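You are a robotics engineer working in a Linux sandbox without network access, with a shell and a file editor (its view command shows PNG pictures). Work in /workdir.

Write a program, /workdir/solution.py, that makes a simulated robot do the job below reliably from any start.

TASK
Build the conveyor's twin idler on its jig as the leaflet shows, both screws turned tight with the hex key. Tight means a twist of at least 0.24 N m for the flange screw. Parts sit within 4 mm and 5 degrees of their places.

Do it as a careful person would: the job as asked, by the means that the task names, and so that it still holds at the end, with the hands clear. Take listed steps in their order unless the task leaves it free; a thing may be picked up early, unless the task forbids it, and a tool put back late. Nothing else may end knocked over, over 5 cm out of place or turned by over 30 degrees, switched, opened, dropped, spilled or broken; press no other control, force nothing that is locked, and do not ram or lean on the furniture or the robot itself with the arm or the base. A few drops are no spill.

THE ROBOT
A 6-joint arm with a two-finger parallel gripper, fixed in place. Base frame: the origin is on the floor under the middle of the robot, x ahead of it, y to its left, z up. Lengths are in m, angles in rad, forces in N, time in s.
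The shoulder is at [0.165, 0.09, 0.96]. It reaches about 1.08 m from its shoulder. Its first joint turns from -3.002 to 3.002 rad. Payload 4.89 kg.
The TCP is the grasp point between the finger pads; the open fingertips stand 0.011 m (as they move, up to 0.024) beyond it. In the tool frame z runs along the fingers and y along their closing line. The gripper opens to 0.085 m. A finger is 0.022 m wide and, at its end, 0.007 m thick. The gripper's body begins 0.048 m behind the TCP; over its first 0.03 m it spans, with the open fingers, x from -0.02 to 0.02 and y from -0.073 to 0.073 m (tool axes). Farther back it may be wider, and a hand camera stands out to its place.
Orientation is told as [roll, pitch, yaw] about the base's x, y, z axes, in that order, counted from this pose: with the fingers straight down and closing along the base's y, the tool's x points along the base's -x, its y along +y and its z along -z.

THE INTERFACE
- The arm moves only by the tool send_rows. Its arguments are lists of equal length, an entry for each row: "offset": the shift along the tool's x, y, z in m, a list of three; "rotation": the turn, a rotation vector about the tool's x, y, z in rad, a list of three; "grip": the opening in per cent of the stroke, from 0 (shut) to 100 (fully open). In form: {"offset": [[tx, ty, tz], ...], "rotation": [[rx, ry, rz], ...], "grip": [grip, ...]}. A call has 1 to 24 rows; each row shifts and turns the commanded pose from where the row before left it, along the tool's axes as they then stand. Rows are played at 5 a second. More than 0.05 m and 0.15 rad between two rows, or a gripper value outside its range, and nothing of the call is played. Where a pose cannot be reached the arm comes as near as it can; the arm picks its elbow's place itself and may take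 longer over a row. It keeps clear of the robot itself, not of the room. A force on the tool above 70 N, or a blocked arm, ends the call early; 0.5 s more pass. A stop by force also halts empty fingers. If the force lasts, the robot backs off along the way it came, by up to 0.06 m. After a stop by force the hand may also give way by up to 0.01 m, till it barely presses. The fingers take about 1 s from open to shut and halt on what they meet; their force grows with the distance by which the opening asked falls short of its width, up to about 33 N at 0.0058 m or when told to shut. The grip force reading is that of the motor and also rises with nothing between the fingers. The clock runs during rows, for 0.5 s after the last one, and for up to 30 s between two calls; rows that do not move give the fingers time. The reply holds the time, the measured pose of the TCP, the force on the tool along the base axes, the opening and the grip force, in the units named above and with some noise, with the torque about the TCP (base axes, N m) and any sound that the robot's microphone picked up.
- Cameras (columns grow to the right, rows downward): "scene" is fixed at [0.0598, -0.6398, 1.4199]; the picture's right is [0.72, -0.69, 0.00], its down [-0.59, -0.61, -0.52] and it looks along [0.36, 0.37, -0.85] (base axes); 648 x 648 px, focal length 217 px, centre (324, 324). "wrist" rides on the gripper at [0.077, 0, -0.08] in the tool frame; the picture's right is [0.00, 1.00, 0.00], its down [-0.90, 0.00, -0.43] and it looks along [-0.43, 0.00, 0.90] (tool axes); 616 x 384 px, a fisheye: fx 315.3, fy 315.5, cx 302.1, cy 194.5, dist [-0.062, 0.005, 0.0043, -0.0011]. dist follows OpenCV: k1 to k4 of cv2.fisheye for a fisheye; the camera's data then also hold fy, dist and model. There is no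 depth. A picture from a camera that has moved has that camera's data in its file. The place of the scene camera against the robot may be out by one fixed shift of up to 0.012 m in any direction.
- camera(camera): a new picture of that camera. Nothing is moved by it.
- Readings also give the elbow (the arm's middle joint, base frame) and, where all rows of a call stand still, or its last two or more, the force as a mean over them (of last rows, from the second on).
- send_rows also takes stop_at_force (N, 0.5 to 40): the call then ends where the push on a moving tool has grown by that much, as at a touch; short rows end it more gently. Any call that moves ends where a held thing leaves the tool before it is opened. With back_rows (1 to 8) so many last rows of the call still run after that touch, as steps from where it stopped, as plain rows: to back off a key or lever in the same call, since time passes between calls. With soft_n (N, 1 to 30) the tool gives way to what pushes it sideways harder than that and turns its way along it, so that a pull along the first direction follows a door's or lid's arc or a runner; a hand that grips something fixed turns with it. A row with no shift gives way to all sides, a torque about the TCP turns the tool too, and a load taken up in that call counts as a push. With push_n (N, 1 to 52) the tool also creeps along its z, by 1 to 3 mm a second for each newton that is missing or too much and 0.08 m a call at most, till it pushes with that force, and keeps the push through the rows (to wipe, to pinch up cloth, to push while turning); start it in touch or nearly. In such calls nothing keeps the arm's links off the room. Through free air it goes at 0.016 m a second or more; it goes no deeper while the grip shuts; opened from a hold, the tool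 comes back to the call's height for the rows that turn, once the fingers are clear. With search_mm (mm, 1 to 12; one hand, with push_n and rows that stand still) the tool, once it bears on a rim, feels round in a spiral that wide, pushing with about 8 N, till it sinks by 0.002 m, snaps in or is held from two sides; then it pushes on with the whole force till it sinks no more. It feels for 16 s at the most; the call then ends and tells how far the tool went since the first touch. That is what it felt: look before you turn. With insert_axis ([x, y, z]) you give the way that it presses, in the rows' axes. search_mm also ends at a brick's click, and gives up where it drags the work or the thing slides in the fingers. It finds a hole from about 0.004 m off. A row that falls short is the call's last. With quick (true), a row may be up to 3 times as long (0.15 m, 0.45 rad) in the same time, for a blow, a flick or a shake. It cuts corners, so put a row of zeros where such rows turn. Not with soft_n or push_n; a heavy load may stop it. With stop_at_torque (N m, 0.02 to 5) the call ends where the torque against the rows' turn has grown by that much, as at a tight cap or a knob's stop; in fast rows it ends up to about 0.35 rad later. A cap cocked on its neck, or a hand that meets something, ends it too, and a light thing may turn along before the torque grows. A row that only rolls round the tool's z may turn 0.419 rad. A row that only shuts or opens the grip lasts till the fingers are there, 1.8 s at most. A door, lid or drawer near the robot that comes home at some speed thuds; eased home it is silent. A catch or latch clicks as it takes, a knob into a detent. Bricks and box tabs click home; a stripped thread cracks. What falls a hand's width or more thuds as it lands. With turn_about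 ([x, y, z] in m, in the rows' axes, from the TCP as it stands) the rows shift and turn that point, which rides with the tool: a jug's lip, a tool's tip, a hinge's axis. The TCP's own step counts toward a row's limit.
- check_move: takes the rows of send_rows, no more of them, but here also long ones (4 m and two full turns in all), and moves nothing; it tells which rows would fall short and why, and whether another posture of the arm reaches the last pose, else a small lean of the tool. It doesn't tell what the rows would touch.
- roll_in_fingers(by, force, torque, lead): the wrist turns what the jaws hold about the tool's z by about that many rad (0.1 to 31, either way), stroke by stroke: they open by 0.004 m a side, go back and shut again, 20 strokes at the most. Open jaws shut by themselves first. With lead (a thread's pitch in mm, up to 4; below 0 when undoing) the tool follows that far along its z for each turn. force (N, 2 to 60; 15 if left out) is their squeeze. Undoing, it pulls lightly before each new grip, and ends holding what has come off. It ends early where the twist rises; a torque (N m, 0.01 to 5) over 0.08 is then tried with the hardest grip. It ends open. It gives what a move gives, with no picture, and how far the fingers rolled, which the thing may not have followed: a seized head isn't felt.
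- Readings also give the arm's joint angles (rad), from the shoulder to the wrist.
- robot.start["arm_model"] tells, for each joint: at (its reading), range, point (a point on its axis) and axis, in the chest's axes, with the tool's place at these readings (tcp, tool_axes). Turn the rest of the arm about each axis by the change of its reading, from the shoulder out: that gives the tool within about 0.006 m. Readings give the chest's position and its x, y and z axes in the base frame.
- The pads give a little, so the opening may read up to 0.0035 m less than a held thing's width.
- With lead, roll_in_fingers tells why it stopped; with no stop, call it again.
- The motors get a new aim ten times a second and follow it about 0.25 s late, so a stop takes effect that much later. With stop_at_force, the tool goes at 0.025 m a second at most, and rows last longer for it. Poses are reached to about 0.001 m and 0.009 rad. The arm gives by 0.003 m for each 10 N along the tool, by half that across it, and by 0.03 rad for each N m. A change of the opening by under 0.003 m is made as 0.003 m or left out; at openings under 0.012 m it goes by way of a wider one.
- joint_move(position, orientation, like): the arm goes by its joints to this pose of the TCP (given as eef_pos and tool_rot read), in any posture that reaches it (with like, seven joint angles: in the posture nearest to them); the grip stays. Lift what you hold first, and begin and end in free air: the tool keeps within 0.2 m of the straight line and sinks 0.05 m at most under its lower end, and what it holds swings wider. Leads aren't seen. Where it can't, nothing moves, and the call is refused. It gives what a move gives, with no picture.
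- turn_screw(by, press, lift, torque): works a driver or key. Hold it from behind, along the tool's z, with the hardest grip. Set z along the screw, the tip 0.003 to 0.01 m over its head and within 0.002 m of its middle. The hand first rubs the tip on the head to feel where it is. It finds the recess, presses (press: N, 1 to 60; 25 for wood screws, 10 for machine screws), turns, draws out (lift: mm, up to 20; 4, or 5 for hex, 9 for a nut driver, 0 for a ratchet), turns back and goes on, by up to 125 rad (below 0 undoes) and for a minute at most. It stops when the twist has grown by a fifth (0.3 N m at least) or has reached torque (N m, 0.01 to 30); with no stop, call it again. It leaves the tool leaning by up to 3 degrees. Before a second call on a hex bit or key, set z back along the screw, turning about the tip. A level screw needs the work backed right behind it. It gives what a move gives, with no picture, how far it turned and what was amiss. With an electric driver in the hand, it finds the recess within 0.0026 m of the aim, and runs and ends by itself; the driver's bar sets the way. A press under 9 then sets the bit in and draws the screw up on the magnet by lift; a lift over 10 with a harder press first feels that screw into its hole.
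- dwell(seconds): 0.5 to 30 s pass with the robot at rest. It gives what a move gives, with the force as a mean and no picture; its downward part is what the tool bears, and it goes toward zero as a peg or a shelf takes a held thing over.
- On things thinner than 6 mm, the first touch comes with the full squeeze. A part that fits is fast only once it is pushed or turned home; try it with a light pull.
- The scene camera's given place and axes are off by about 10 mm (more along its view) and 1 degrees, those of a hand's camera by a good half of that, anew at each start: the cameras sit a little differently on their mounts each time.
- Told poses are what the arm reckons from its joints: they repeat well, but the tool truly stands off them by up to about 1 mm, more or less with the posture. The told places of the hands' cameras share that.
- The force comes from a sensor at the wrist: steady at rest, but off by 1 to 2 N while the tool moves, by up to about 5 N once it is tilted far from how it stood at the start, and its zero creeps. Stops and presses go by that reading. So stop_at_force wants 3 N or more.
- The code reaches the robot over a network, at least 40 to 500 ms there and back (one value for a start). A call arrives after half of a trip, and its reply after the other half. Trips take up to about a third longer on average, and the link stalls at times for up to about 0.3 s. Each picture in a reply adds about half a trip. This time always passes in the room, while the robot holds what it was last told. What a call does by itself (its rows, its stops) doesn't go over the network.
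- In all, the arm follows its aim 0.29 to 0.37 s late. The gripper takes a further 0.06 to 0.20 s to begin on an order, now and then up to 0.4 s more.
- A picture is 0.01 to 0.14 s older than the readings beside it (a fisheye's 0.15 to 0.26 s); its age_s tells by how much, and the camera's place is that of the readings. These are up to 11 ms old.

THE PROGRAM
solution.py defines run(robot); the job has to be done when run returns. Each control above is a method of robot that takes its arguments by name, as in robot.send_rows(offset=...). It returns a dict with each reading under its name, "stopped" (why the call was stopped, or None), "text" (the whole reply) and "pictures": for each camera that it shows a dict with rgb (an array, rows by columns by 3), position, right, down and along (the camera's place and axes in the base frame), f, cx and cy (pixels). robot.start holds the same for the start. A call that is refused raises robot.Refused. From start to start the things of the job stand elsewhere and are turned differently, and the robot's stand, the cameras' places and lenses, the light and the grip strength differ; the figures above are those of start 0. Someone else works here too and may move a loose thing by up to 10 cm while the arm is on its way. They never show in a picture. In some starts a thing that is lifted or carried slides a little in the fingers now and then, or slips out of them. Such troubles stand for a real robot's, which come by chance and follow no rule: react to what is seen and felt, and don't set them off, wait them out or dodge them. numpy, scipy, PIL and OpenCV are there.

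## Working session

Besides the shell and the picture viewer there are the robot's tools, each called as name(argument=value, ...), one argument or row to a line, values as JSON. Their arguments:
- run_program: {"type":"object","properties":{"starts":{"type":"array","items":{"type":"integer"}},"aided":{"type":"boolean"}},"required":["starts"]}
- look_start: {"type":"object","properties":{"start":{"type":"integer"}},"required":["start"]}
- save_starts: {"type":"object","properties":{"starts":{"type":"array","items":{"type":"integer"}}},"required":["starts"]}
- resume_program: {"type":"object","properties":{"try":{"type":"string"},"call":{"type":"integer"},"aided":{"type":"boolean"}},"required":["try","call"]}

Start 0 reads:
clock: 0.0
eef_pos: [0.4919, -0.2974, 1.1108]
tool_rot: [0.0, 0.0, 0.0]
wrist_force: [0.0, 0.0, 0.0]
torque: [0.0, 0.0, 0.0]
width: 0.0852
gripper_force: 0.0
joint angles: [-0.862, 0.038, 0.0, 1.614, 1.653, 1.571, -0.862]
elbow: [0.0761, -0.008, 1.385]
chest position: [0.0001, 0.0002, 0.96]
chest axes: [[1.0, 0.0, 0.0], [0.0, 1.0, 0.0], [0.0, 0.0, 1.0]]
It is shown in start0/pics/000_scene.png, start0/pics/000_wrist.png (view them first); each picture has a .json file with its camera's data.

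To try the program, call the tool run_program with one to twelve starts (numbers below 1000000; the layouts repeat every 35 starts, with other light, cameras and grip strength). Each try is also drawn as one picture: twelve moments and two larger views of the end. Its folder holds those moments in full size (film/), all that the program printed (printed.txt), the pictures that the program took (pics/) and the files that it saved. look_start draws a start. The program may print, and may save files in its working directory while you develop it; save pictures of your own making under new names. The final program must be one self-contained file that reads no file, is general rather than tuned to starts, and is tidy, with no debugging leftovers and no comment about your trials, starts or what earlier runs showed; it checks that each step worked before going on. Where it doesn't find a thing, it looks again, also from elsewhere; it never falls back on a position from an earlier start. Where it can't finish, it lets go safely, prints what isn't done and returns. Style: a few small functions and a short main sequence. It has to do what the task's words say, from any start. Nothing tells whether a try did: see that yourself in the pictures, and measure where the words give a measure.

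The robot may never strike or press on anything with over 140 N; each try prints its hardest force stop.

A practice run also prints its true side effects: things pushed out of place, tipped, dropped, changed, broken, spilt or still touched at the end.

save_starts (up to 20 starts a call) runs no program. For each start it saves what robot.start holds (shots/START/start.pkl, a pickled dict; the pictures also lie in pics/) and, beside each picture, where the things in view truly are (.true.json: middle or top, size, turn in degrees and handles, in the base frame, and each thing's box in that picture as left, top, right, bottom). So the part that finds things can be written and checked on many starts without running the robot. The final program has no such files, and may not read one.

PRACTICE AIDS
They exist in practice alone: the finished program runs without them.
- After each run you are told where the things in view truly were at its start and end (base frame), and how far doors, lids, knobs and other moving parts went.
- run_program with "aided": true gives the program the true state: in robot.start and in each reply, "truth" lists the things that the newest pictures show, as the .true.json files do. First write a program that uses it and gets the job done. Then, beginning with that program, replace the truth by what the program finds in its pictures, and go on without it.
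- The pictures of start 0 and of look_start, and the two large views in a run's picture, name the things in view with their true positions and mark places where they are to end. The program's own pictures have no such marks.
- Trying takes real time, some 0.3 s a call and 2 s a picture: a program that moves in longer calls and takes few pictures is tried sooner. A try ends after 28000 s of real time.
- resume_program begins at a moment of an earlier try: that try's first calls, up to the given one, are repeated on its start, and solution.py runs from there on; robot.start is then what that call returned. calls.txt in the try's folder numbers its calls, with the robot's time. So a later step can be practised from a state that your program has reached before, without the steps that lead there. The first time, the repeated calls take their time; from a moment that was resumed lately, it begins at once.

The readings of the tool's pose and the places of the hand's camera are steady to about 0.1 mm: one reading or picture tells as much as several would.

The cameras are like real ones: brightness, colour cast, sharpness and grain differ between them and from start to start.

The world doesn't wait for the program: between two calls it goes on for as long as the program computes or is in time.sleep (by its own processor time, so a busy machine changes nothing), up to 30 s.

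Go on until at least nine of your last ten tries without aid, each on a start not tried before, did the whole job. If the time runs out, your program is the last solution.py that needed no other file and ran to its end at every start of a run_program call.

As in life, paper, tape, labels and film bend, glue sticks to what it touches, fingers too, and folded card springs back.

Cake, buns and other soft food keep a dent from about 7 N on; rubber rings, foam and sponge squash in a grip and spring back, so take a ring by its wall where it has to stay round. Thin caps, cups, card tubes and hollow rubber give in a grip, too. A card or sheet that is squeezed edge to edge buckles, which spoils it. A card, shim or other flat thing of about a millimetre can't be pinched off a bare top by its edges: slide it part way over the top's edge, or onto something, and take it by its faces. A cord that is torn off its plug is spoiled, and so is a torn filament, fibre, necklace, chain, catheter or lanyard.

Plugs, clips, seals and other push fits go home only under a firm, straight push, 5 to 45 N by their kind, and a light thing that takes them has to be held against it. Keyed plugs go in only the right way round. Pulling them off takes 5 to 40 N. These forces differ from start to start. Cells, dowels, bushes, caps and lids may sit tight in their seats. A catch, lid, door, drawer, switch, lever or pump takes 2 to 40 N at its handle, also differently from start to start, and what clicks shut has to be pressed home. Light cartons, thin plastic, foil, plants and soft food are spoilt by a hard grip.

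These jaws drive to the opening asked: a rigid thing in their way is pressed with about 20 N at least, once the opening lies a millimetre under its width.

```bash
cd /workdir && ls -laR . | head -50 && cat start0/pics/*.json
```

```text
.:
total 16
drwxr-xr-x  4 agent agent 4096 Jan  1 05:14 .
drwxr-xr-x 22 root  root  4096 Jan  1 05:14 ..
drwxr-xr-x  2 agent agent 4096 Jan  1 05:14 pics
drwxr-xr-x  3 agent agent 4096 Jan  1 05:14 start0

./pics:
total 8
drwxr-xr-x 2 agent agent 4096 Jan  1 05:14 .
drwxr-xr-x 4 agent agent 4096 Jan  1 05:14 ..

./start0:
total 12
drwxr-xr-x 3 agent agent 4096 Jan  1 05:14 .
drwxr-xr-x 4 agent agent 4096 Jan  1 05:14 ..
drwxr-xr-x 2 agent agent 4096 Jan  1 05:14 pics

./start0/pics:
total 920
drwxr-xr-x 2 agent agent   4096 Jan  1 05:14 .
drwxr-xr-x 3 agent agent   4096 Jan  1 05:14 ..
-rw-r--r-- 1 agent agent    199 Jan  1  1970 000_scene.json
-rw-r--r-- 1 agent agent 565827 Jan  1  1970 000_scene.png
-rw-r--r-- 1 agent agent    273 Jan  1  1970 000_wrist.json
-rw-r--r-- 1 agent agent 354282 Jan  1  1970 000_wrist.png
{"position": [0.0598, -0.6398, 1.4199], "right": [0.7198, -0.6942, 0.0], "down": [-0.5928, -0.6146, -0.5205], "along": [0.3613, 0.3746, -0.8539], "f": 217.2, "cx": 324.0, "cy": 324.0, "age_s": 0.036}{"position": [0.4145, -0.2963, 1.1909], "right": [-0.0004, 1.0, -0.0009], "down": [0.9024, 0.0008, 0.4308], "along": [0.4308, -0.0007, -0.9024], "f": 315.3, "cx": 302.1, "cy": 194.5, "fy": 315.5, "dist": [-0.062, 0.005, 0.0043, -0.0011], "model": "fisheye", "age_s": 0.188}
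```

View /workdir/start0/pics/000_scene.png

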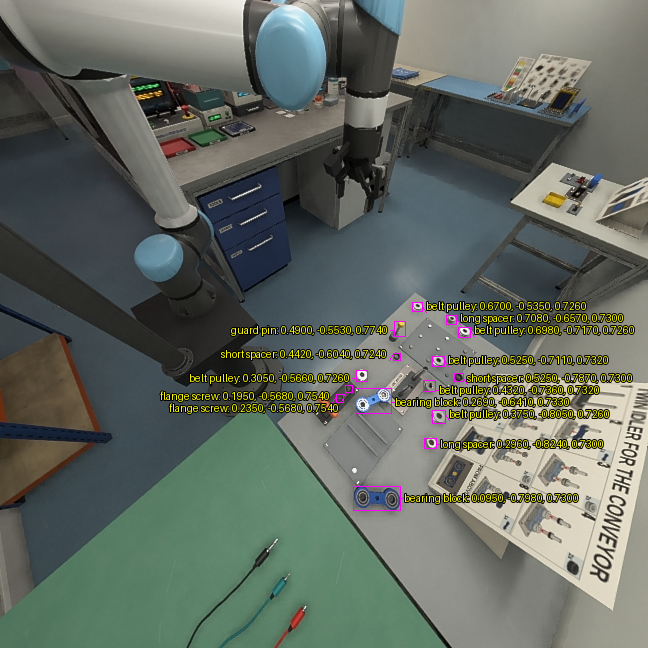

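View /workdir/start0/pics/000_wrist.png

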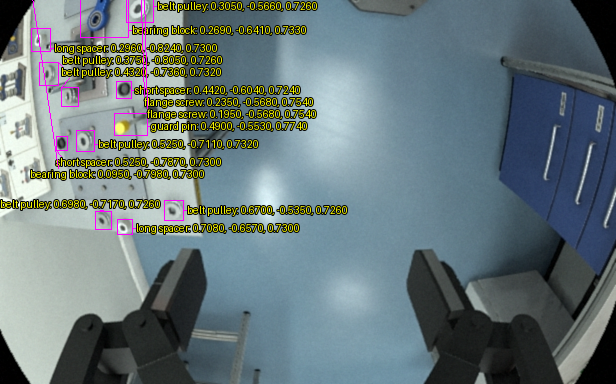

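save_starts(
  starts=[0,1,2,3,4,5,6,7,8,9,10,11,12,13,14,15,16,17,18,19],
)

```text
shots/0: start.pkl, pics/000_scene.true.json, pics/000_wrist.true.json
shots/1: start.pkl, pics/000_scene.true.json, pics/000_wrist.true.json
shots/2: start.pkl, pics/000_scene.true.json, pics/000_wrist.true.json
shots/3: start.pkl, pics/000_scene.true.json, pics/000_wrist.true.json
shots/4: start.pkl, pics/000_scene.true.json, pics/000_wrist.true.json
shots/5: start.pkl, pics/000_scene.true.json, pics/000_wrist.true.json
shots/6: start.pkl, pics/000_scene.true.json, pics/000_wrist.true.json
shots/7: start.pkl, pics/000_scene.true.json, pics/000_wrist.true.json
shots/8: start.pkl, pics/000_scene.true.json, pics/000_wrist.true.json
shots/9: start.pkl, pics/000_scene.true.json, pics/000_wrist.true.json
shots/10: start.pkl, pics/000_scene.true.json, pics/000_wrist.true.json
shots/11: start.pkl, pics/000_scene.true.json, pics/000_wrist.true.json
shots/12: start.pkl, pics/000_scene.true.json, pics/000_wrist.true.json
shots/13: start.pkl, pics/000_scene.true.json, pics/000_wrist.true.json
shots/14: start.pkl, pics/000_scene.true.json, pics/000_wrist.true.json
shots/15: start.pkl, pics/000_scene.true.json, pics/000_wrist.true.json
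shots/16: start.pkl, pics/000_scene.true.json, pics/000_wrist.true.json
shots/17: start.pkl, pics/000_scene.true.json, pics/000_wrist.true.json
shots/18: start.pkl, pics/000_scene.true.json, pics/000_wrist.true.json
shots/19: start.pkl, pics/000_scene.true.json, pics/000_wrist.true.json
```

look_start(
  start=1,
)

```text
clock: 0.0
eef_pos: [0.4088, -0.227, 1.0351]
tool_rot: [-0.002, 0.003, -0.003]
wrist_force: [0.0, 0.0, 0.0]
torque: [0.0, 0.0, 0.0]
width: 0.0853
gripper_force: 0.0
joint angles: [-0.902, -0.201, 0.0, 2.028, 1.826, 1.574, -0.901]
elbow: [0.0129, 0.0711, 1.3761]
chest position: [-0.0, -0.0001, 0.9598]
chest axes: [[1.0, 0.0, 0.0], [0.0, 1.0, 0.0], [0.0, 0.0, 1.0]]
pictures: runs/002_start1/pics/000_scene.png, runs/002_start1/pics/000_wrist.png
```

```bash
cd /workdir && cat shots/0/pics/000_scene.true.json; echo; cat shots/0/pics/000_wrist.true.json | head -c 1500; python3 -c "
import pickle
d=pickle.load(open('shots/0/start.pkl','rb'))
for k,v in d.items():
    if k!='pictures': print(k,':',v)
print(d['pictures']['scene'].keys())
"; nproc; free -g; python3 -V; pip list 2>/dev/null
```

```text
{"time_s": 0.0, "things": [{"name": "bearing block", "centre": [0.269, -0.641, 0.733], "size": [0.115, 0.041, 0.014], "yaw": -21.0, "tilt": 0, "foot_top_z": [0.726, 0.74], "box": [355, 388, 391, 413]}, {"name": "belt pulley", "centre": [0.432, -0.736, 0.732], "size": [0.035, 0.035, 0.013], "yaw": -56.0, "tilt": 20, "foot_top_z": [0.718, 0.746], "box": [423, 380, 435, 391]}, {"name": "belt pulley", "centre": [0.67, -0.535, 0.726], "size": [0.035, 0.035, 0.013], "yaw": -56.0, "tilt": 0, "foot_top_z": [0.72, 0.733], "box": [412, 302, 422, 311]}, {"name": "short spacer", "centre": [0.442, -0.604, 0.724], "size": [0.025, 0.023, 0.009], "yaw": 64.0, "tilt": 0, "foot_top_z":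 [0.72, 0.729], "box": [393, 353, 400, 360]}, {"name": "short spacer", "centre": [0.525, -0.787, 0.73], "size": [0.025, 0.023, 0.009], "yaw": 69.0, "tilt": 0, "foot_top_z": [0.726, 0.735], "box": [454, 373, 463, 381]}, {"name": "belt pulley", "centre": [0.698, -0.717, 0.726], "size": [0.035, 0.035, 0.013], "yaw": -145.0, "tilt": 0, "foot_top_z": [0.72, 0.733], "box": [458, 327, 470, 337]}, {"name": "belt pulley", "centre": [0.525, -0.711, 0.732], "size": [0.035, 0.035, 0.013], "yaw": -81.0, "tilt": 0, "foot_top_z": [0.726, 0.739], "box": [432, 356, 444, 366]}, {"name": "long spacer", "centre": [0.296, -0.824, 0.73], "size": [0.025, 0.023, 0.02], "yaw": -113.0, "tilt": 0, "foot_top_z": [0.72, 0.74], "box": [424, 438, 436, 448]}, {"name": "long spacer", "centre": [0.708, -0.657, 0.73], "size": [0.025, 0.023, 0.02], "yaw": -49.0, "tilt": 0, "foot_top_z": [0.72, 0.74], "box": [446, 315, 456, 324]}, {"name": "belt pulley", "centre": [0.375, -0.805, 0.726], "size": [0.035, 0.035, 0.013], "yaw": -142.0, "tilt": 0, "foot_top_z": [0.72, 0.733], "box": [432, 410, 445, 423]}, {"name": "belt pulley", "centre": [0.305, -0.566, 0.726], "size": [0.035, 0.035, 0.013], "yaw": 4.0, "tilt": 0, "foot_top_z": [0.72, 0.733], "box": [356, 370, 367, 381]}, {"name": "bearing block", "centre": [0.095, -0.798, 0.73], "size": [0.115, 0.041, 0.014], "yaw": 133.0, "tilt": 4, "foot_top_z": [0.719, 0.741], "box": [353, 486, 400, 510]}, {"name": "guard pin", "centre": [0.49, -0.553, 0.774], "size": [0.018, 0.018, 0.108], "yaw": -180.0, "tilt": 0, "foot_top_z": [0.72, 0.828], "box": [394, 321, 405, 336]}, {"name": "flange screw", "centre": [0.235, -0.568, 0.754], "size": [0.021, 0.021, 0.02], "yaw": -180.0, "tilt": 0, "foot_top_z": [0.744, 0.764], "box": [345, 385, 352, 392]}, {"name": "flange screw", "centre":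 [0.195, -0.568, 0.754], "size": [0.021, 0.021, 0.02], "yaw": -180.0, "tilt": 0, "foot_top_z": [0.744, 0.764], "box": [336, 394, 343, 402]}]}
{"time_s": 0.0, "things": [{"name": "bearing block", "centre": [0.269, -0.641, 0.733], "size": [0.115, 0.041, 0.014], "yaw": -21.0, "tilt": 0, "foot_top_z": [0.726, 0.74], "box": [80, -36, 128, 37]}, {"name": "belt pulley", "centre": [0.432, -0.736, 0.732], "size": [0.035, 0.035, 0.013], "yaw": -56.0, "tilt": 20, "foot_top_z": [0.718, 0.746], "box": [61, 87, 78, 106]}, {"name": "belt pulley", "centre": [0.67, -0.535, 0.726], "size": [0.035, 0.035, 0.013], "yaw": -56.0, "tilt": 0, "foot_top_z": [0.72, 0.733], "box": [164, 200, 183, 220]}, {"name": "short spacer", "centre": [0.442, -0.604, 0.724], "size": [0.025, 0.023, 0.009], "yaw": 64.0, "tilt": 0, "foot_top_z": [0.72, 0.729], "box": [116, 81, 131, 98]}, {"name": "short spacer", "centre": [0.525, -0.787, 0.73], "size": [0.025, 0.023, 0.009], "yaw": 69.0, "tilt": 0, "foot_top_z": [0.726, 0.735], "box": [56, 136, 67, 150]}, {"name": "belt pulley", "centre": [0.698, -0.717, 0.726], "size": [0.035, 0.035, 0.013], "yaw": -145.0, "tilt": 0, "foot_top_z": [0.72, 0.733], "box": [95, 211, 111, 229]}, {"name": "belt pulley", "centre": [0.525, -0.711, 0.732], "size": [0.035, 0.035, 0.013], "yaw": -81.0, "tilt": 0, "foot_top_z": [0.726, 0.739], "box": [76, 130, 94, 151]}, {"name": "long spacer", "centre": [0.296, -0.824, 0.73], "size": [0.025, 0.023, 0.02], "yaw": -113.0, "tilt": 0, "foot_top_z": [0.72, 0.74], "box": [31, 28, 50, 51]}, {"name": "long spacer", "centre": [0.708, -0.657, 0.73], "size": [0.025, 0.023, 0.02], "yaw": -49.0, "stopped : None
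text : clock: 0.0
eef_pos: [0.4919, -0.2974, 1.1108]
tool_rot: [0.0, 0.0, 0.0]
wrist_force: [0.0, 0.0, 0.0]
torque: [0.0, 0.0, 0.0]
width: 0.0852
gripper_force: 0.0
joint angles: [-0.862, 0.038, 0.0, 1.614, 1.653, 1.571, -0.862]
elbow: [0.0761, -0.008, 1.385]
chest position: [0.0001, 0.0002, 0.96]
chest axes: [[1.0, 0.0, 0.0], [0.0, 1.0, 0.0], [0.0, 0.0, 1.0]]
clock : 0.0
eef_pos : [0.4919, -0.2974, 1.1108]
tool_rot : [0.0, 0.0, 0.0]
wrist_force : [0.0, 0.0, 0.0]
torque : [0.0, 0.0, 0.0]
width : 0.0852
gripper_force : 0.0
joint angles : [-0.862, 0.038, 0.0, 1.614, 1.653, 1.571, -0.862]
elbow : [0.0761, -0.008, 1.385]
chest position : [0.0001, 0.0002, 0.96]
chest axes : [[1.0, 0.0, 0.0], [0.0, 1.0, 0.0], [0.0, 0.0, 1.0]]
arm_model : {'at': [-0.86149, 0.03805, 0.0, 1.61443, 1.65283, 1.57062, -0.86149], 'range': [[-2.96706, 2.96706], [-1.65806, 1.95477], [0.0, 0.0], [0.03491, 2.86234], [-1.15192, 4.76475], [-2.96706, 2.96706], [-3.05433, 3.05433]], 'point': [[0.06, 0.0, 0.0], [0.1647, 0.0899, 0.0], [0.1647, 0.0899, 0.0], [0.0759, -0.0077, 0.4247], [0.3303, -0.3042, 0.3927], [0.4267, -0.2214, 0.3927], [0.4919, -0.2973, 0.2927]], 'axis': [[0.0, 0.0, 1.0], [0.7588, 0.6514, 0.0], [0.0, 0.0, 0.0], [0.7588, 0.6514, 0.0], [-0.7588, -0.6514, 0.0], [-0.6514, 0.7588, -0.0003], [0.0003, -0.0001, -1.0]], 'slides': [False, False, False, False, False, False, False], 'tcp': [0.4919, -0.2974, 0.1507], 'tool_axes': [[-1.0, -0.0001, -0.0003], [-0.0001, 1.0, -0.0001], [0.0003, -0.0001, -1.0]]}
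dict_keys(['position', 'right', 'down', 'along', 'f', 'cx', 'cy', 'age_s', 'rgb'])
2
               total        used        free      shared  buff/cache   available
Mem:               3           0           3           0           0           3
Swap:              0           0           0
Python 3.13.15
```

View /workdir/runs/002_start1/pics/000_scene.png

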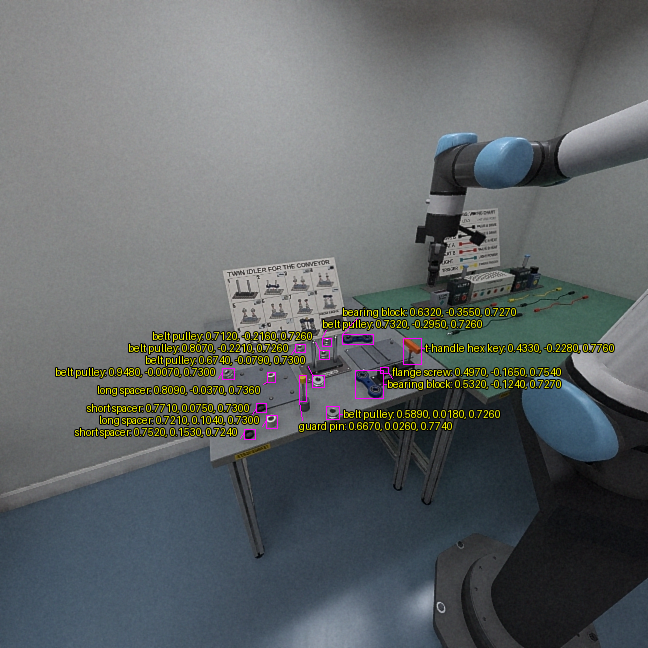

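```bash
cd /workdir && cat > /tmp/surv.py <<'E'
import json,pickle,numpy as np
from PIL import Image
import sys
ims=[]
for s in range(20):
    d=pickle.load(open(f'shots/{s}/start.pkl','rb'))
    t=json.load(open(f'shots/{s}/pics/000_scene.true.json'))['things']
    print('START',s,d['eef_pos'],d['tool_rot'],{k:v for k,v in d['pictures']['scene'].items() if k!='rgb'},d['pictures']['scene']['rgb'].shape, d['pictures']['wrist']['rgb'].shape,d['pictures']['wrist']['f'])
    if s<4:
      for x in t: print('   ',x['name'],x['centre'],x['size'],x['yaw'],x['tilt'],{k:v for k,v in x.items() if k not in('name','centre','size','yaw','tilt','box')})
    ims.append(Image.fromarray(d['pictures']['scene']['rgb']).resize((500,500)))
for k in range(0,20,12):
    M=Image.new('RGB',(2000,1500))
    for i,im in enumerate(ims[k:k+12]): M.paste(im,(i%4*500,i//4*500))
    M.save(f'/tmp/m{k}.png')
E
python3 /tmp/surv.py
```

```text
START 0 [0.4919, -0.2974, 1.1108] [0.0, 0.0, 0.0] {'position': array([ 0.0598, -0.6398,  1.4199]), 'right': array([ 0.7198, -0.6942,  0.    ]), 'down': array([-0.5928, -0.6146, -0.5205]), 'along': array([ 0.3613,  0.3746, -0.8539]), 'f': 217.2, 'cx': 324.0, 'cy': 324.0, 'age_s': 0.036} (648, 648, 3) (384, 616, 3) 315.3
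    bearing block [0.269, -0.641, 0.733] [0.115, 0.041, 0.014] -21.0 0 {'foot_top_z': [0.726, 0.74]}
    belt pulley [0.432, -0.736, 0.732] [0.035, 0.035, 0.013] -56.0 20 {'foot_top_z': [0.718, 0.746]}
    belt pulley [0.67, -0.535, 0.726] [0.035, 0.035, 0.013] -56.0 0 {'foot_top_z': [0.72, 0.733]}
    short spacer [0.442, -0.604, 0.724] [0.025, 0.023, 0.009] 64.0 0 {'foot_top_z': [0.72, 0.729]}
    short spacer [0.525, -0.787, 0.73] [0.025, 0.023, 0.009] 69.0 0 {'foot_top_z': [0.726, 0.735]}
    belt pulley [0.698, -0.717, 0.726] [0.035, 0.035, 0.013] -145.0 0 {'foot_top_z': [0.72, 0.733]}
    belt pulley [0.525, -0.711, 0.732] [0.035, 0.035, 0.013] -81.0 0 {'foot_top_z': [0.726, 0.739]}
    long spacer [0.296, -0.824, 0.73] [0.025, 0.023, 0.02] -113.0 0 {'foot_top_z': [0.72, 0.74]}
    long spacer [0.708, -0.657, 0.73] [0.025, 0.023, 0.02] -49.0 0 {'foot_top_z': [0.72, 0.74]}
    belt pulley [0.375, -0.805, 0.726] [0.035, 0.035, 0.013] -142.0 0 {'foot_top_z': [0.72, 0.733]}
    belt pulley [0.305, -0.566, 0.726] [0.035, 0.035, 0.013] 4.0 0 {'foot_top_z': [0.72, 0.733]}
    bearing block [0.095, -0.798, 0.73] [0.115, 0.041, 0.014] 133.0 4 {'foot_top_z': [0.719, 0.741]}
    guard pin [0.49, -0.553, 0.774] [0.018, 0.018, 0.108] -180.0 0 {'foot_top_z': [0.72, 0.828]}
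    flange screw [0.235, -0.568, 0.754] [0.021, 0.021, 0.02] -180.0 0 {'foot_top_z': [0.744, 0.764]}
    flange screw [0.195, -0.568, 0.754] [0.021, 0.021, 0.02] -180.0 0 {'foot_top_z': [0.744, 0.764]}
START 1 [0.4088, -0.227, 1.0351] [-0.002, 0.003, -0.003] {'position': array([0.4093, 0.4779, 1.2639]), 'right': array([-0.9216, -0.3881,  0.    ]), 'down': array([-0.1811,  0.4301, -0.8844]), 'along': array([ 0.3432, -0.8151, -0.4667]), 'f': 271.6, 'cx': 324.0, 'cy': 324.0, 'age_s': 0.035} (648, 648, 3) (384, 616, 3) 315.3
    bearing block [0.532, -0.124, 0.727] [0.115, 0.041, 0.014] -44.0 0 {'foot_top_z': [0.72, 0.734]}
    belt pulley [0.948, -0.007, 0.73] [0.035, 0.035, 0.013] 89.0 13 {'foot_top_z': [0.718, 0.742]}
    belt pulley [0.589, 0.018, 0.726] [0.035, 0.035, 0.013] 35.0 0 {'foot_top_z': [0.72, 0.733]}
    short spacer [0.771, 0.075, 0.73] [0.025, 0.023, 0.009] 91.0 0 {'foot_top_z': [0.726, 0.735]}
    short spacer [0.752, 0.153, 0.724] [0.025, 0.023, 0.009] 147.0 0 {'foot_top_z': [0.72, 0.729]}
    belt pulley [0.807, -0.221, 0.726] [0.035, 0.035, 0.013] 38.0 0 {'foot_top_z': [0.72, 0.733]}
    belt pulley [0.674, -0.079, 0.73] [0.035, 0.035, 0.013] 176.0 13 {'foot_top_z': [0.718, 0.742]}
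    long spacer [0.809, -0.037, 0.736] [0.025, 0.023, 0.02] -126.0 0 {'foot_top_z': [0.726, 0.746]}
    long spacer [0.721, 0.104, 0.73] [0.025, 0.023, 0.02] -114.0 0 {'foot_top_z': [0.72, 0.74]}
    belt pulley [0.712, -0.216, 0.726] [0.035, 0.035, 0.013] -163.0 0 {'foot_top_z': [0.72, 0.733]}
    belt pulley [0.732, -0.295, 0.726] [0.035, 0.035, 0.013] -33.0 0 {'foot_top_z': [0.72, 0.733]}
    bearing block [0.632, -0.355, 0.727] [0.115, 0.041, 0.014] 26.0 0 {'foot_top_z': [0.72, 0.734]}
    guard pin [0.667, 0.026, 0.774] [0.018, 0.018, 0.108] -135.0 0 {'foot_top_z': [0.72, 0.828]}
    flange screw [0.497, -0.165, 0.754] [0.021, 0.021, 0.02] -135.0 0 {'foot_top_z': [0.744, 0.764]}
    flange screw [0.469, -0.193, 0.754] [0.021, 0.021, 0.02] -135.0 0 {'foot_top_z': [0.744, 0.764]}
    t-handle hex key [0.433, -0.228, 0.776] [0.07, 0.016, 0.105] -45.0 0 {'foot_top_z': [0.724, 0.829]}
START 2 [0.4075, -0.1554, 1.0679] [0.0, 0.0, 0.0] {'position': array([ 0.224 , -0.4925,  1.4172]), 'right': array([ 0.8828, -0.4697,  0.    ]), 'down': array([-0.4462, -0.8387, -0.3123]), 'along': array([ 0.1467,  0.2757, -0.95  ]), 'f': 229.6, 'cx': 324.0, 'cy': 324.0, 'age_s': 0.031} (648, 648, 3) (384, 616, 3) 315.3
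    bearing block [0.485, -0.679, 0.73] [0.115, 0.041, 0.014] -21.0 4 {'foot_top_z': [0.72, 0.741]}
    belt pulley [0.456, -0.471, 0.726] [0.035, 0.035, 0.013] 165.0 0 {'foot_top_z': [0.72, 0.733]}
    belt pulley [0.61, -0.76, 0.726] [0.035, 0.035, 0.013] 179.0 0 {'foot_top_z': [0.72, 0.733]}
    short spacer [0.648, -0.447, 0.724] [0.025, 0.023, 0.009] 67.0 0 {'foot_top_z': [0.72, 0.729]}
    short spacer [0.693, -0.572, 0.73] [0.025, 0.023, 0.009] -117.0 0 {'foot_top_z': [0.726, 0.735]}
    belt pulley [0.712, -0.445, 0.726] [0.035, 0.035, 0.013] 49.0 0 {'foot_top_z': [0.72, 0.733]}
    belt pulley [0.419, -0.551, 0.732] [0.035, 0.035, 0.013] -71.0 0 {'foot_top_z': [0.726, 0.739]}
    long spacer [0.385, -0.471, 0.73] [0.025, 0.023, 0.02] -177.0 0 {'foot_top_z': [0.72, 0.74]}
    long spacer [0.59, -0.822, 0.73] [0.025, 0.023, 0.02] 74.0 0 {'foot_top_z': [0.72, 0.74]}
    belt pulley [0.737, -0.736, 0.726] [0.035, 0.035, 0.013] 28.0 0 {'foot_top_z': [0.72, 0.733]}
    belt pulley [0.291, -0.701, 0.726] [0.035, 0.035, 0.013] -127.0 0 {'foot_top_z': [0.72, 0.733]}
    bearing block [0.141, -0.666, 0.732] [0.115, 0.041, 0.014] -138.0 5 {'foot_top_z': [0.719, 0.744]}
    guard pin [0.54, -0.453, 0.774] [0.018, 0.018, 0.108] -180.0 0 {'foot_top_z': [0.72, 0.828]}
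    flange screw [0.285, -0.468, 0.754] [0.021, 0.021, 0.02] -180.0 0 {'foot_top_z': [0.744, 0.764]}
    flange screw [0.245, -0.468, 0.754] [0.021, 0.021, 0.02] -180.0 0 {'foot_top_z': [0.744, 0.764]}
START 3 [0.113, -0.5811, 1.0302] [0.0, 0.0, 0.0] {'position': array([ 0.2249, -0.5122,  1.4194]), 'right': array([-0.9281, -0.3723,  0.    ]), 'down': array([-0.3249,  0.8101, -0.488 ]), 'along': array([ 0.1817, -0.453 , -0.8728]), 'f': 265.6, 'cx': 324.0, 'cy': 324.0, 'age_s': 0.083} (648, 648, 3) (384, 616, 3) 315.3
    bearing block [0.196, -0.512, 0.732] [0.115, 0.041, 0.014] 87.0 2 {'foot_top_z': [0.723, 0.742]}
    belt pulley [0.679, -0.436, 0.726] [0.035, 0.035, 0.013] -66.0 0 {'foot_top_z': [0.72, 0.733]}
    belt pulley [0.336, -0.566, 0.732] [0.035, 0.035, 0.013] 168.0 0 {'foot_top_z': [0.726, 0.739]}
    short spacer [0.792, -0.683, 0.724] [0.025, 0.023, 0.009] 70.0 0 {'foot_top_z': [0.72, 0.729]}
    short spacer [0.776, -0.496, 0.724] [0.025, 0.023, 0.009] 93.0 0 {'foot_top_z': [0.72, 0.729]}
    belt pulley [0.399, -0.436, 0.726] [0.035, 0.035, 0.013] 140.0 0 {'foot_top_z': [0.72, 0.733]}
    belt pulley [0.535, -0.426, 0.726] [0.035, 0.035, 0.013] -99.0 0 {'foot_top_z': [0.72, 0.733]}
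    long spacer [0.792, -0.569, 0.73] [0.025, 0.023, 0.02] -111.0 0 {'foot_top_z': [0.72, 0.74]}
    long spacer [0.522, -0.666, 0.73] [0.025, 0.023, 0.02] 123.0 0 {'foot_top_z': [0.72, 0.74]}
    belt pulley [0.642, -0.567, 0.732] [0.035, 0.035, 0.013] -70.0 0 {'foot_top_z': [0.726, 0.739]}
    belt pulley [0.501, -0.496, 0.726] [0.035, 0.035, 0.013] -26.0 0 {'foot_top_z': [0.72, 0.733]}
    bearing block [0.407, -0.683, 0.73] [0.115, 0.041, 0.014] -114.0 3 {'foot_top_z': [0.72, 0.741]}
    guard pin [0.59, -0.453, 0.774] [0.018, 0.018, 0.108] -180.0 0 {'foot_top_z': [0.72, 0.828]}
    flange screw [0.335, -0.468, 0.754] [0.021, 0.021, 0.02] -180.0 0 {'foot_top_z': [0.744, 0.764]}
    flange screw [0.295, -0.468, 0.754] [0.021, 0.021, 0.02] -180.0 0 {'foot_top_z': [0.744, 0.764]}
    t-handle hex key [0.245, -0.468, 0.776] [0.07, 0.016, 0.105] -90.0 0 {'foot_top_z': [0.724, 0.829]}
START 4 [0.4927, -0.3205, 1.105] [0.002, 0.0, 0.002] {'position': array([ 0.3984, -0.4947,  1.41  ]), 'right': array([0.9573, 0.289 , 0.    ]), 'down': array([ 0.2827, -0.9366, -0.2069]), 'along': array([-0.0598,  0.198 , -0.9784]), 'f': 295.2, 'cx': 324.0, 'cy': 324.0, 'age_s': 0.116} (648, 648, 3) (384, 616, 3) 315.3
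START 5 [0.6355, 0.0834, 1.1069] [0.0, 0.0, 0.0] {'position': array([0.4133, 0.6316, 1.2638]), 'right': array([-0.8126, -0.5828,  0.    ]), 'down': array([-0.3173,  0.4424, -0.8388]), 'along': array([ 0.4889, -0.6816, -0.5444]), 'f': 269.2, 'cx': 324.0, 'cy': 324.0, 'age_s': 0.088} (648, 648, 3) (384, 616, 3) 315.3
START 6 [0.4112, -0.4453, 1.0363] [0.0, 0.0, 0.0] {'position': array([ 0.2268, -0.6419,  1.418 ]), 'right': array([ 0.7685, -0.6398,  0.    ]), 'down': array([-0.5898, -0.7085, -0.3876]), 'along': array([ 0.248 ,  0.2978, -0.9218]), 'f': 311.6, 'cx': 324.0, 'cy': 324.0, 'age_s': 0.044} (648, 648, 3) (384, 616, 3) 315.3
START 7 [0.3426, -0.4119, 1.0367] [0.0, -0.002, -0.002] {'position': array([ 0.0599, -0.6475,  1.4179]), 'right': array([ 0.2433, -0.9699,  0.    ]), 'down': array([-0.8984, -0.2254, -0.3769]), 'along': array([ 0.3655,  0.0917, -0.9263]), 'f': 287.2, 'cx': 324.0, 'cy': 324.0, 'age_s': 0.099} (648, 648, 3) (384, 616, 3) 315.3
START 8 [0.6231, 0.021, 1.0115] [-0.002, -0.002, 0.002] {'position': array([ 0.4   , -0.6348,  1.4161]), 'right': array([ 1.e+00, -9.e-04,  0.e+00]), 'down': array([-7.000e-04, -8.279e-01, -5.609e-01]), 'along': array([ 5.000e-04,  5.609e-01, -8.279e-01]), 'f': 242.5, 'cx': 324.0, 'cy': 324.0, 'age_s': 0.103} (648, 648, 3) (384, 616, 3) 315.3
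START 9 [0.5439, -0.1922, 1.0451] [0.0, 0.0, 0.0] {'position': array([0.068 , 0.6363, 1.2634]), 'right': array([-0.6041, -0.7969,  0.    ]), 'down': array([-0.4426,  0.3355, -0.8316]), 'along': array([ 0.6627, -0.5024, -0.5554]), 'f': 303.4, 'cx': 324.0, 'cy': 324.0, 'age_s': 0.095} (648, 648, 3) (384, 616, 3) 315.3
START 10 [0.4476, -0.3547, 1.028] [-0.002, 0.0, 0.0] {'position': array([ 0.2217, -0.4952,  1.4099]), 'right': array([ 0.9421, -0.3353,  0.    ]), 'down': array([-0.3294, -0.9256, -0.1863]), 'along': array([ 0.0625,  0.1755, -0.9825]), 'f': 266.3, 'cx': 324.0, 'cy': 324.0, 'age_s': 0.085} (648, 648, 3) (384, 616, 3) 315.3
START 11 [0.5553, -0.0783, 1.0956] [0.0, 0.0, 0.0] {'position': array([0.07  , 0.4854, 1.2742]), 'right': array([-0.5903, -0.8072,  0.    ]), 'down': array([-0.322 ,  0.2355, -0.917 ]), 'along': array([ 0.7402, -0.5413, -0.3989]), 'f': 288.0, 'cx': 324.0, 'cy': 324.0, 'age_s': 0.12} (648, 648, 3) (384, 616, 3) 315.3
START 12 [-0.1268, -0.7655, 1.0547] [0.0, 0.0, 0.0] {'position': array([ 0.0471, -0.6571,  1.417 ]), 'right': array([-0.923 ,  0.3847,  0.    ]), 'down': array([ 0.369 ,  0.8852, -0.2832]), 'along': array([-0.109 , -0.2614, -0.9591]), 'f': 217.2, 'cx': 324.0, 'cy': 324.0, 'age_s': 0.023} (648, 648, 3) (384, 616, 3) 315.3
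START 13 [0.4652, -0.3992, 1.0187] [0.002, 0.0, 0.0] {'position': array([ 0.2318, -0.6453,  1.2546]), 'right': array([ 0.3702, -0.9289,  0.    ]), 'down': array([-0.8208, -0.3271, -0.4682]), 'along': array([ 0.4349,  0.1733, -0.8836]), 'f': 226.6, 'cx': 324.0, 'cy': 324.0, 'age_s': 0.041} (648, 648, 3) (384, 616, 3) 315.3
START 14 [0.3016, -0.4724, 1.1122] [0.0, 0.0, 0.0] {'position': array([ 0.06  , -0.6429,  1.4124]), 'right': array([ 0.5829, -0.8126,  0.    ]), 'down': array([-0.7235, -0.519 , -0.4552]), 'along': array([ 0.3699,  0.2654, -0.8904]), 'f': 293.6, 'cx': 324.0, 'cy': 324.0, 'age_s': 0.107} (648, 648, 3) (384, 616, 3) 315.3
START 15 [0.4117, -0.4427, 1.0694] [0.0, 0.0, 0.002] {'position': array([0.4022, 0.4737, 1.2767]), 'right': array([-0.9967, -0.0808,  0.    ]), 'down': array([-0.019 ,  0.2344, -0.9719]), 'along': array([ 0.0785, -0.9688, -0.2352]), 'f': 272.0, 'cx': 324.0, 'cy': 324.0, 'age_s': 0.048} (648, 648, 3) (384, 616, 3) 315.3
START 16 [0.3256, -0.3262, 1.033] [0.0, -0.002, -0.004] {'position': array([0.407 , 0.4795, 1.2602]), 'right': array([-0.9466, -0.3226,  0.    ]), 'down': array([-0.1939,  0.569 , -0.7992]), 'along': array([ 0.2578, -0.7565, -0.6011]), 'f': 243.1, 'cx': 324.0, 'cy': 324.0, 'age_s': 0.135} (648, 648, 3) (384, 616, 3) 315.3
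START 17 [0.3901, -0.4973, 1.0858] [0.0, 0.0, 0.0] {'position': array([ 0.0639, -0.6533,  1.4134]), 'right': array([-0.2285, -0.9736,  0.    ]), 'down': array([-0.8279,  0.1943, -0.5261]), 'along': array([ 0.5122, -0.1202, -0.8504]), 'f': 308.4, 'cx': 324.0, 'cy': 324.0, 'age_s': 0.031} (648, 648, 3) (384, 616, 3) 315.3
START 18 [-0.0006, -0.4917, 1.1082] [0.0, 0.0, 0.001] {'position': array([ 0.0523, -0.6421,  1.4172]), 'right': array([ 0.9595, -0.2816,  0.    ]), 'down': array([-0.2683, -0.9141, -0.3041]), 'along': array([ 0.0856,  0.2918, -0.9526]), 'f': 262.7, 'cx': 324.0, 'cy': 324.0, 'age_s': 0.039} (648, 648, 3) (384, 616, 3) 315.3
START 19 [0.184, -0.4912, 1.099] [-0.002, 0.0, 0.0] {'position': array([ 0.3976, -0.6447,  1.412 ]), 'right': array([0.9117, 0.4107, 0.    ]), 'down': array([ 0.4012, -0.8907, -0.2139]), 'along': array([-0.0878,  0.195 , -0.9769]), 'f': 265.3, 'cx': 324.0, 'cy': 324.0, 'age_s': 0.098} (648, 648, 3) (384, 616, 3) 315.3
```

View /tmp/m0.png

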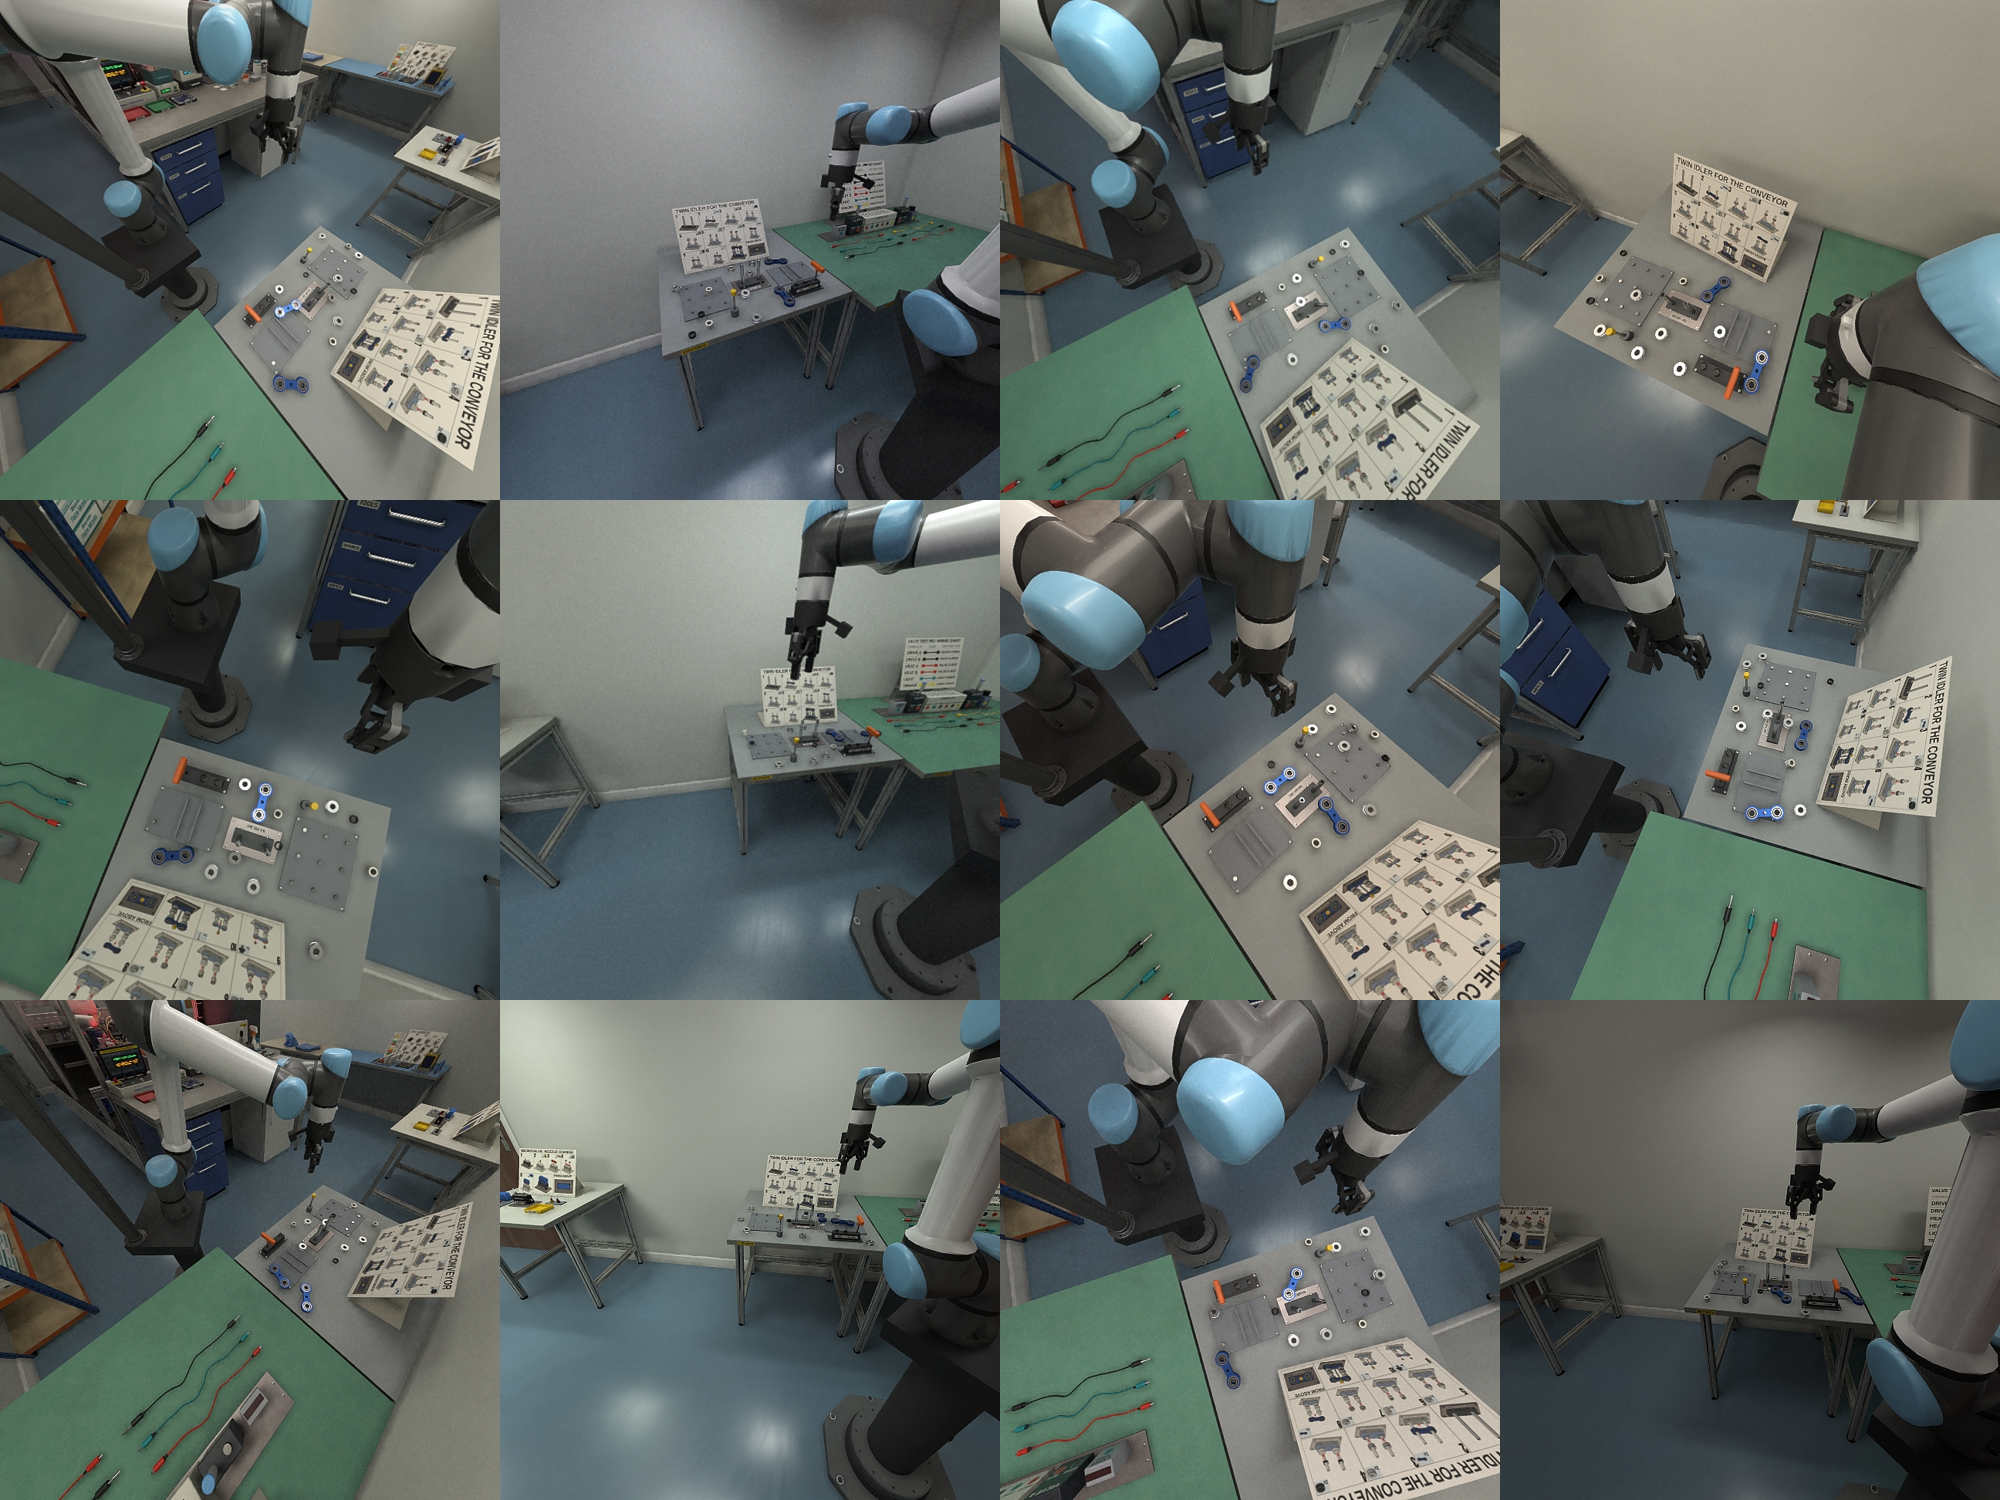

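save_starts(
  starts=[20,21,22,23,24,25,26,27,28,29,30,31,32,33,34],
)

```text
shots/20: start.pkl, pics/000_scene.true.json, pics/000_wrist.true.json
shots/21: start.pkl, pics/000_scene.true.json, pics/000_wrist.true.json
shots/22: start.pkl, pics/000_scene.true.json, pics/000_wrist.true.json
shots/23: start.pkl, pics/000_scene.true.json, pics/000_wrist.true.json
shots/24: start.pkl, pics/000_scene.true.json, pics/000_wrist.true.json
shots/25: start.pkl, pics/000_scene.true.json, pics/000_wrist.true.json
shots/26: start.pkl, pics/000_scene.true.json, pics/000_wrist.true.json
shots/27: start.pkl, pics/000_scene.true.json, pics/000_wrist.true.json
shots/28: start.pkl, pics/000_scene.true.json, pics/000_wrist.true.json
shots/29: start.pkl, pics/000_scene.true.json, pics/000_wrist.true.json
shots/30: start.pkl, pics/000_scene.true.json, pics/000_wrist.true.json
shots/31: start.pkl, pics/000_scene.true.json, pics/000_wrist.true.json
shots/32: start.pkl, pics/000_scene.true.json, pics/000_wrist.true.json
shots/33: start.pkl, pics/000_scene.true.json, pics/000_wrist.true.json
shots/34: start.pkl, pics/000_scene.true.json, pics/000_wrist.true.json
```

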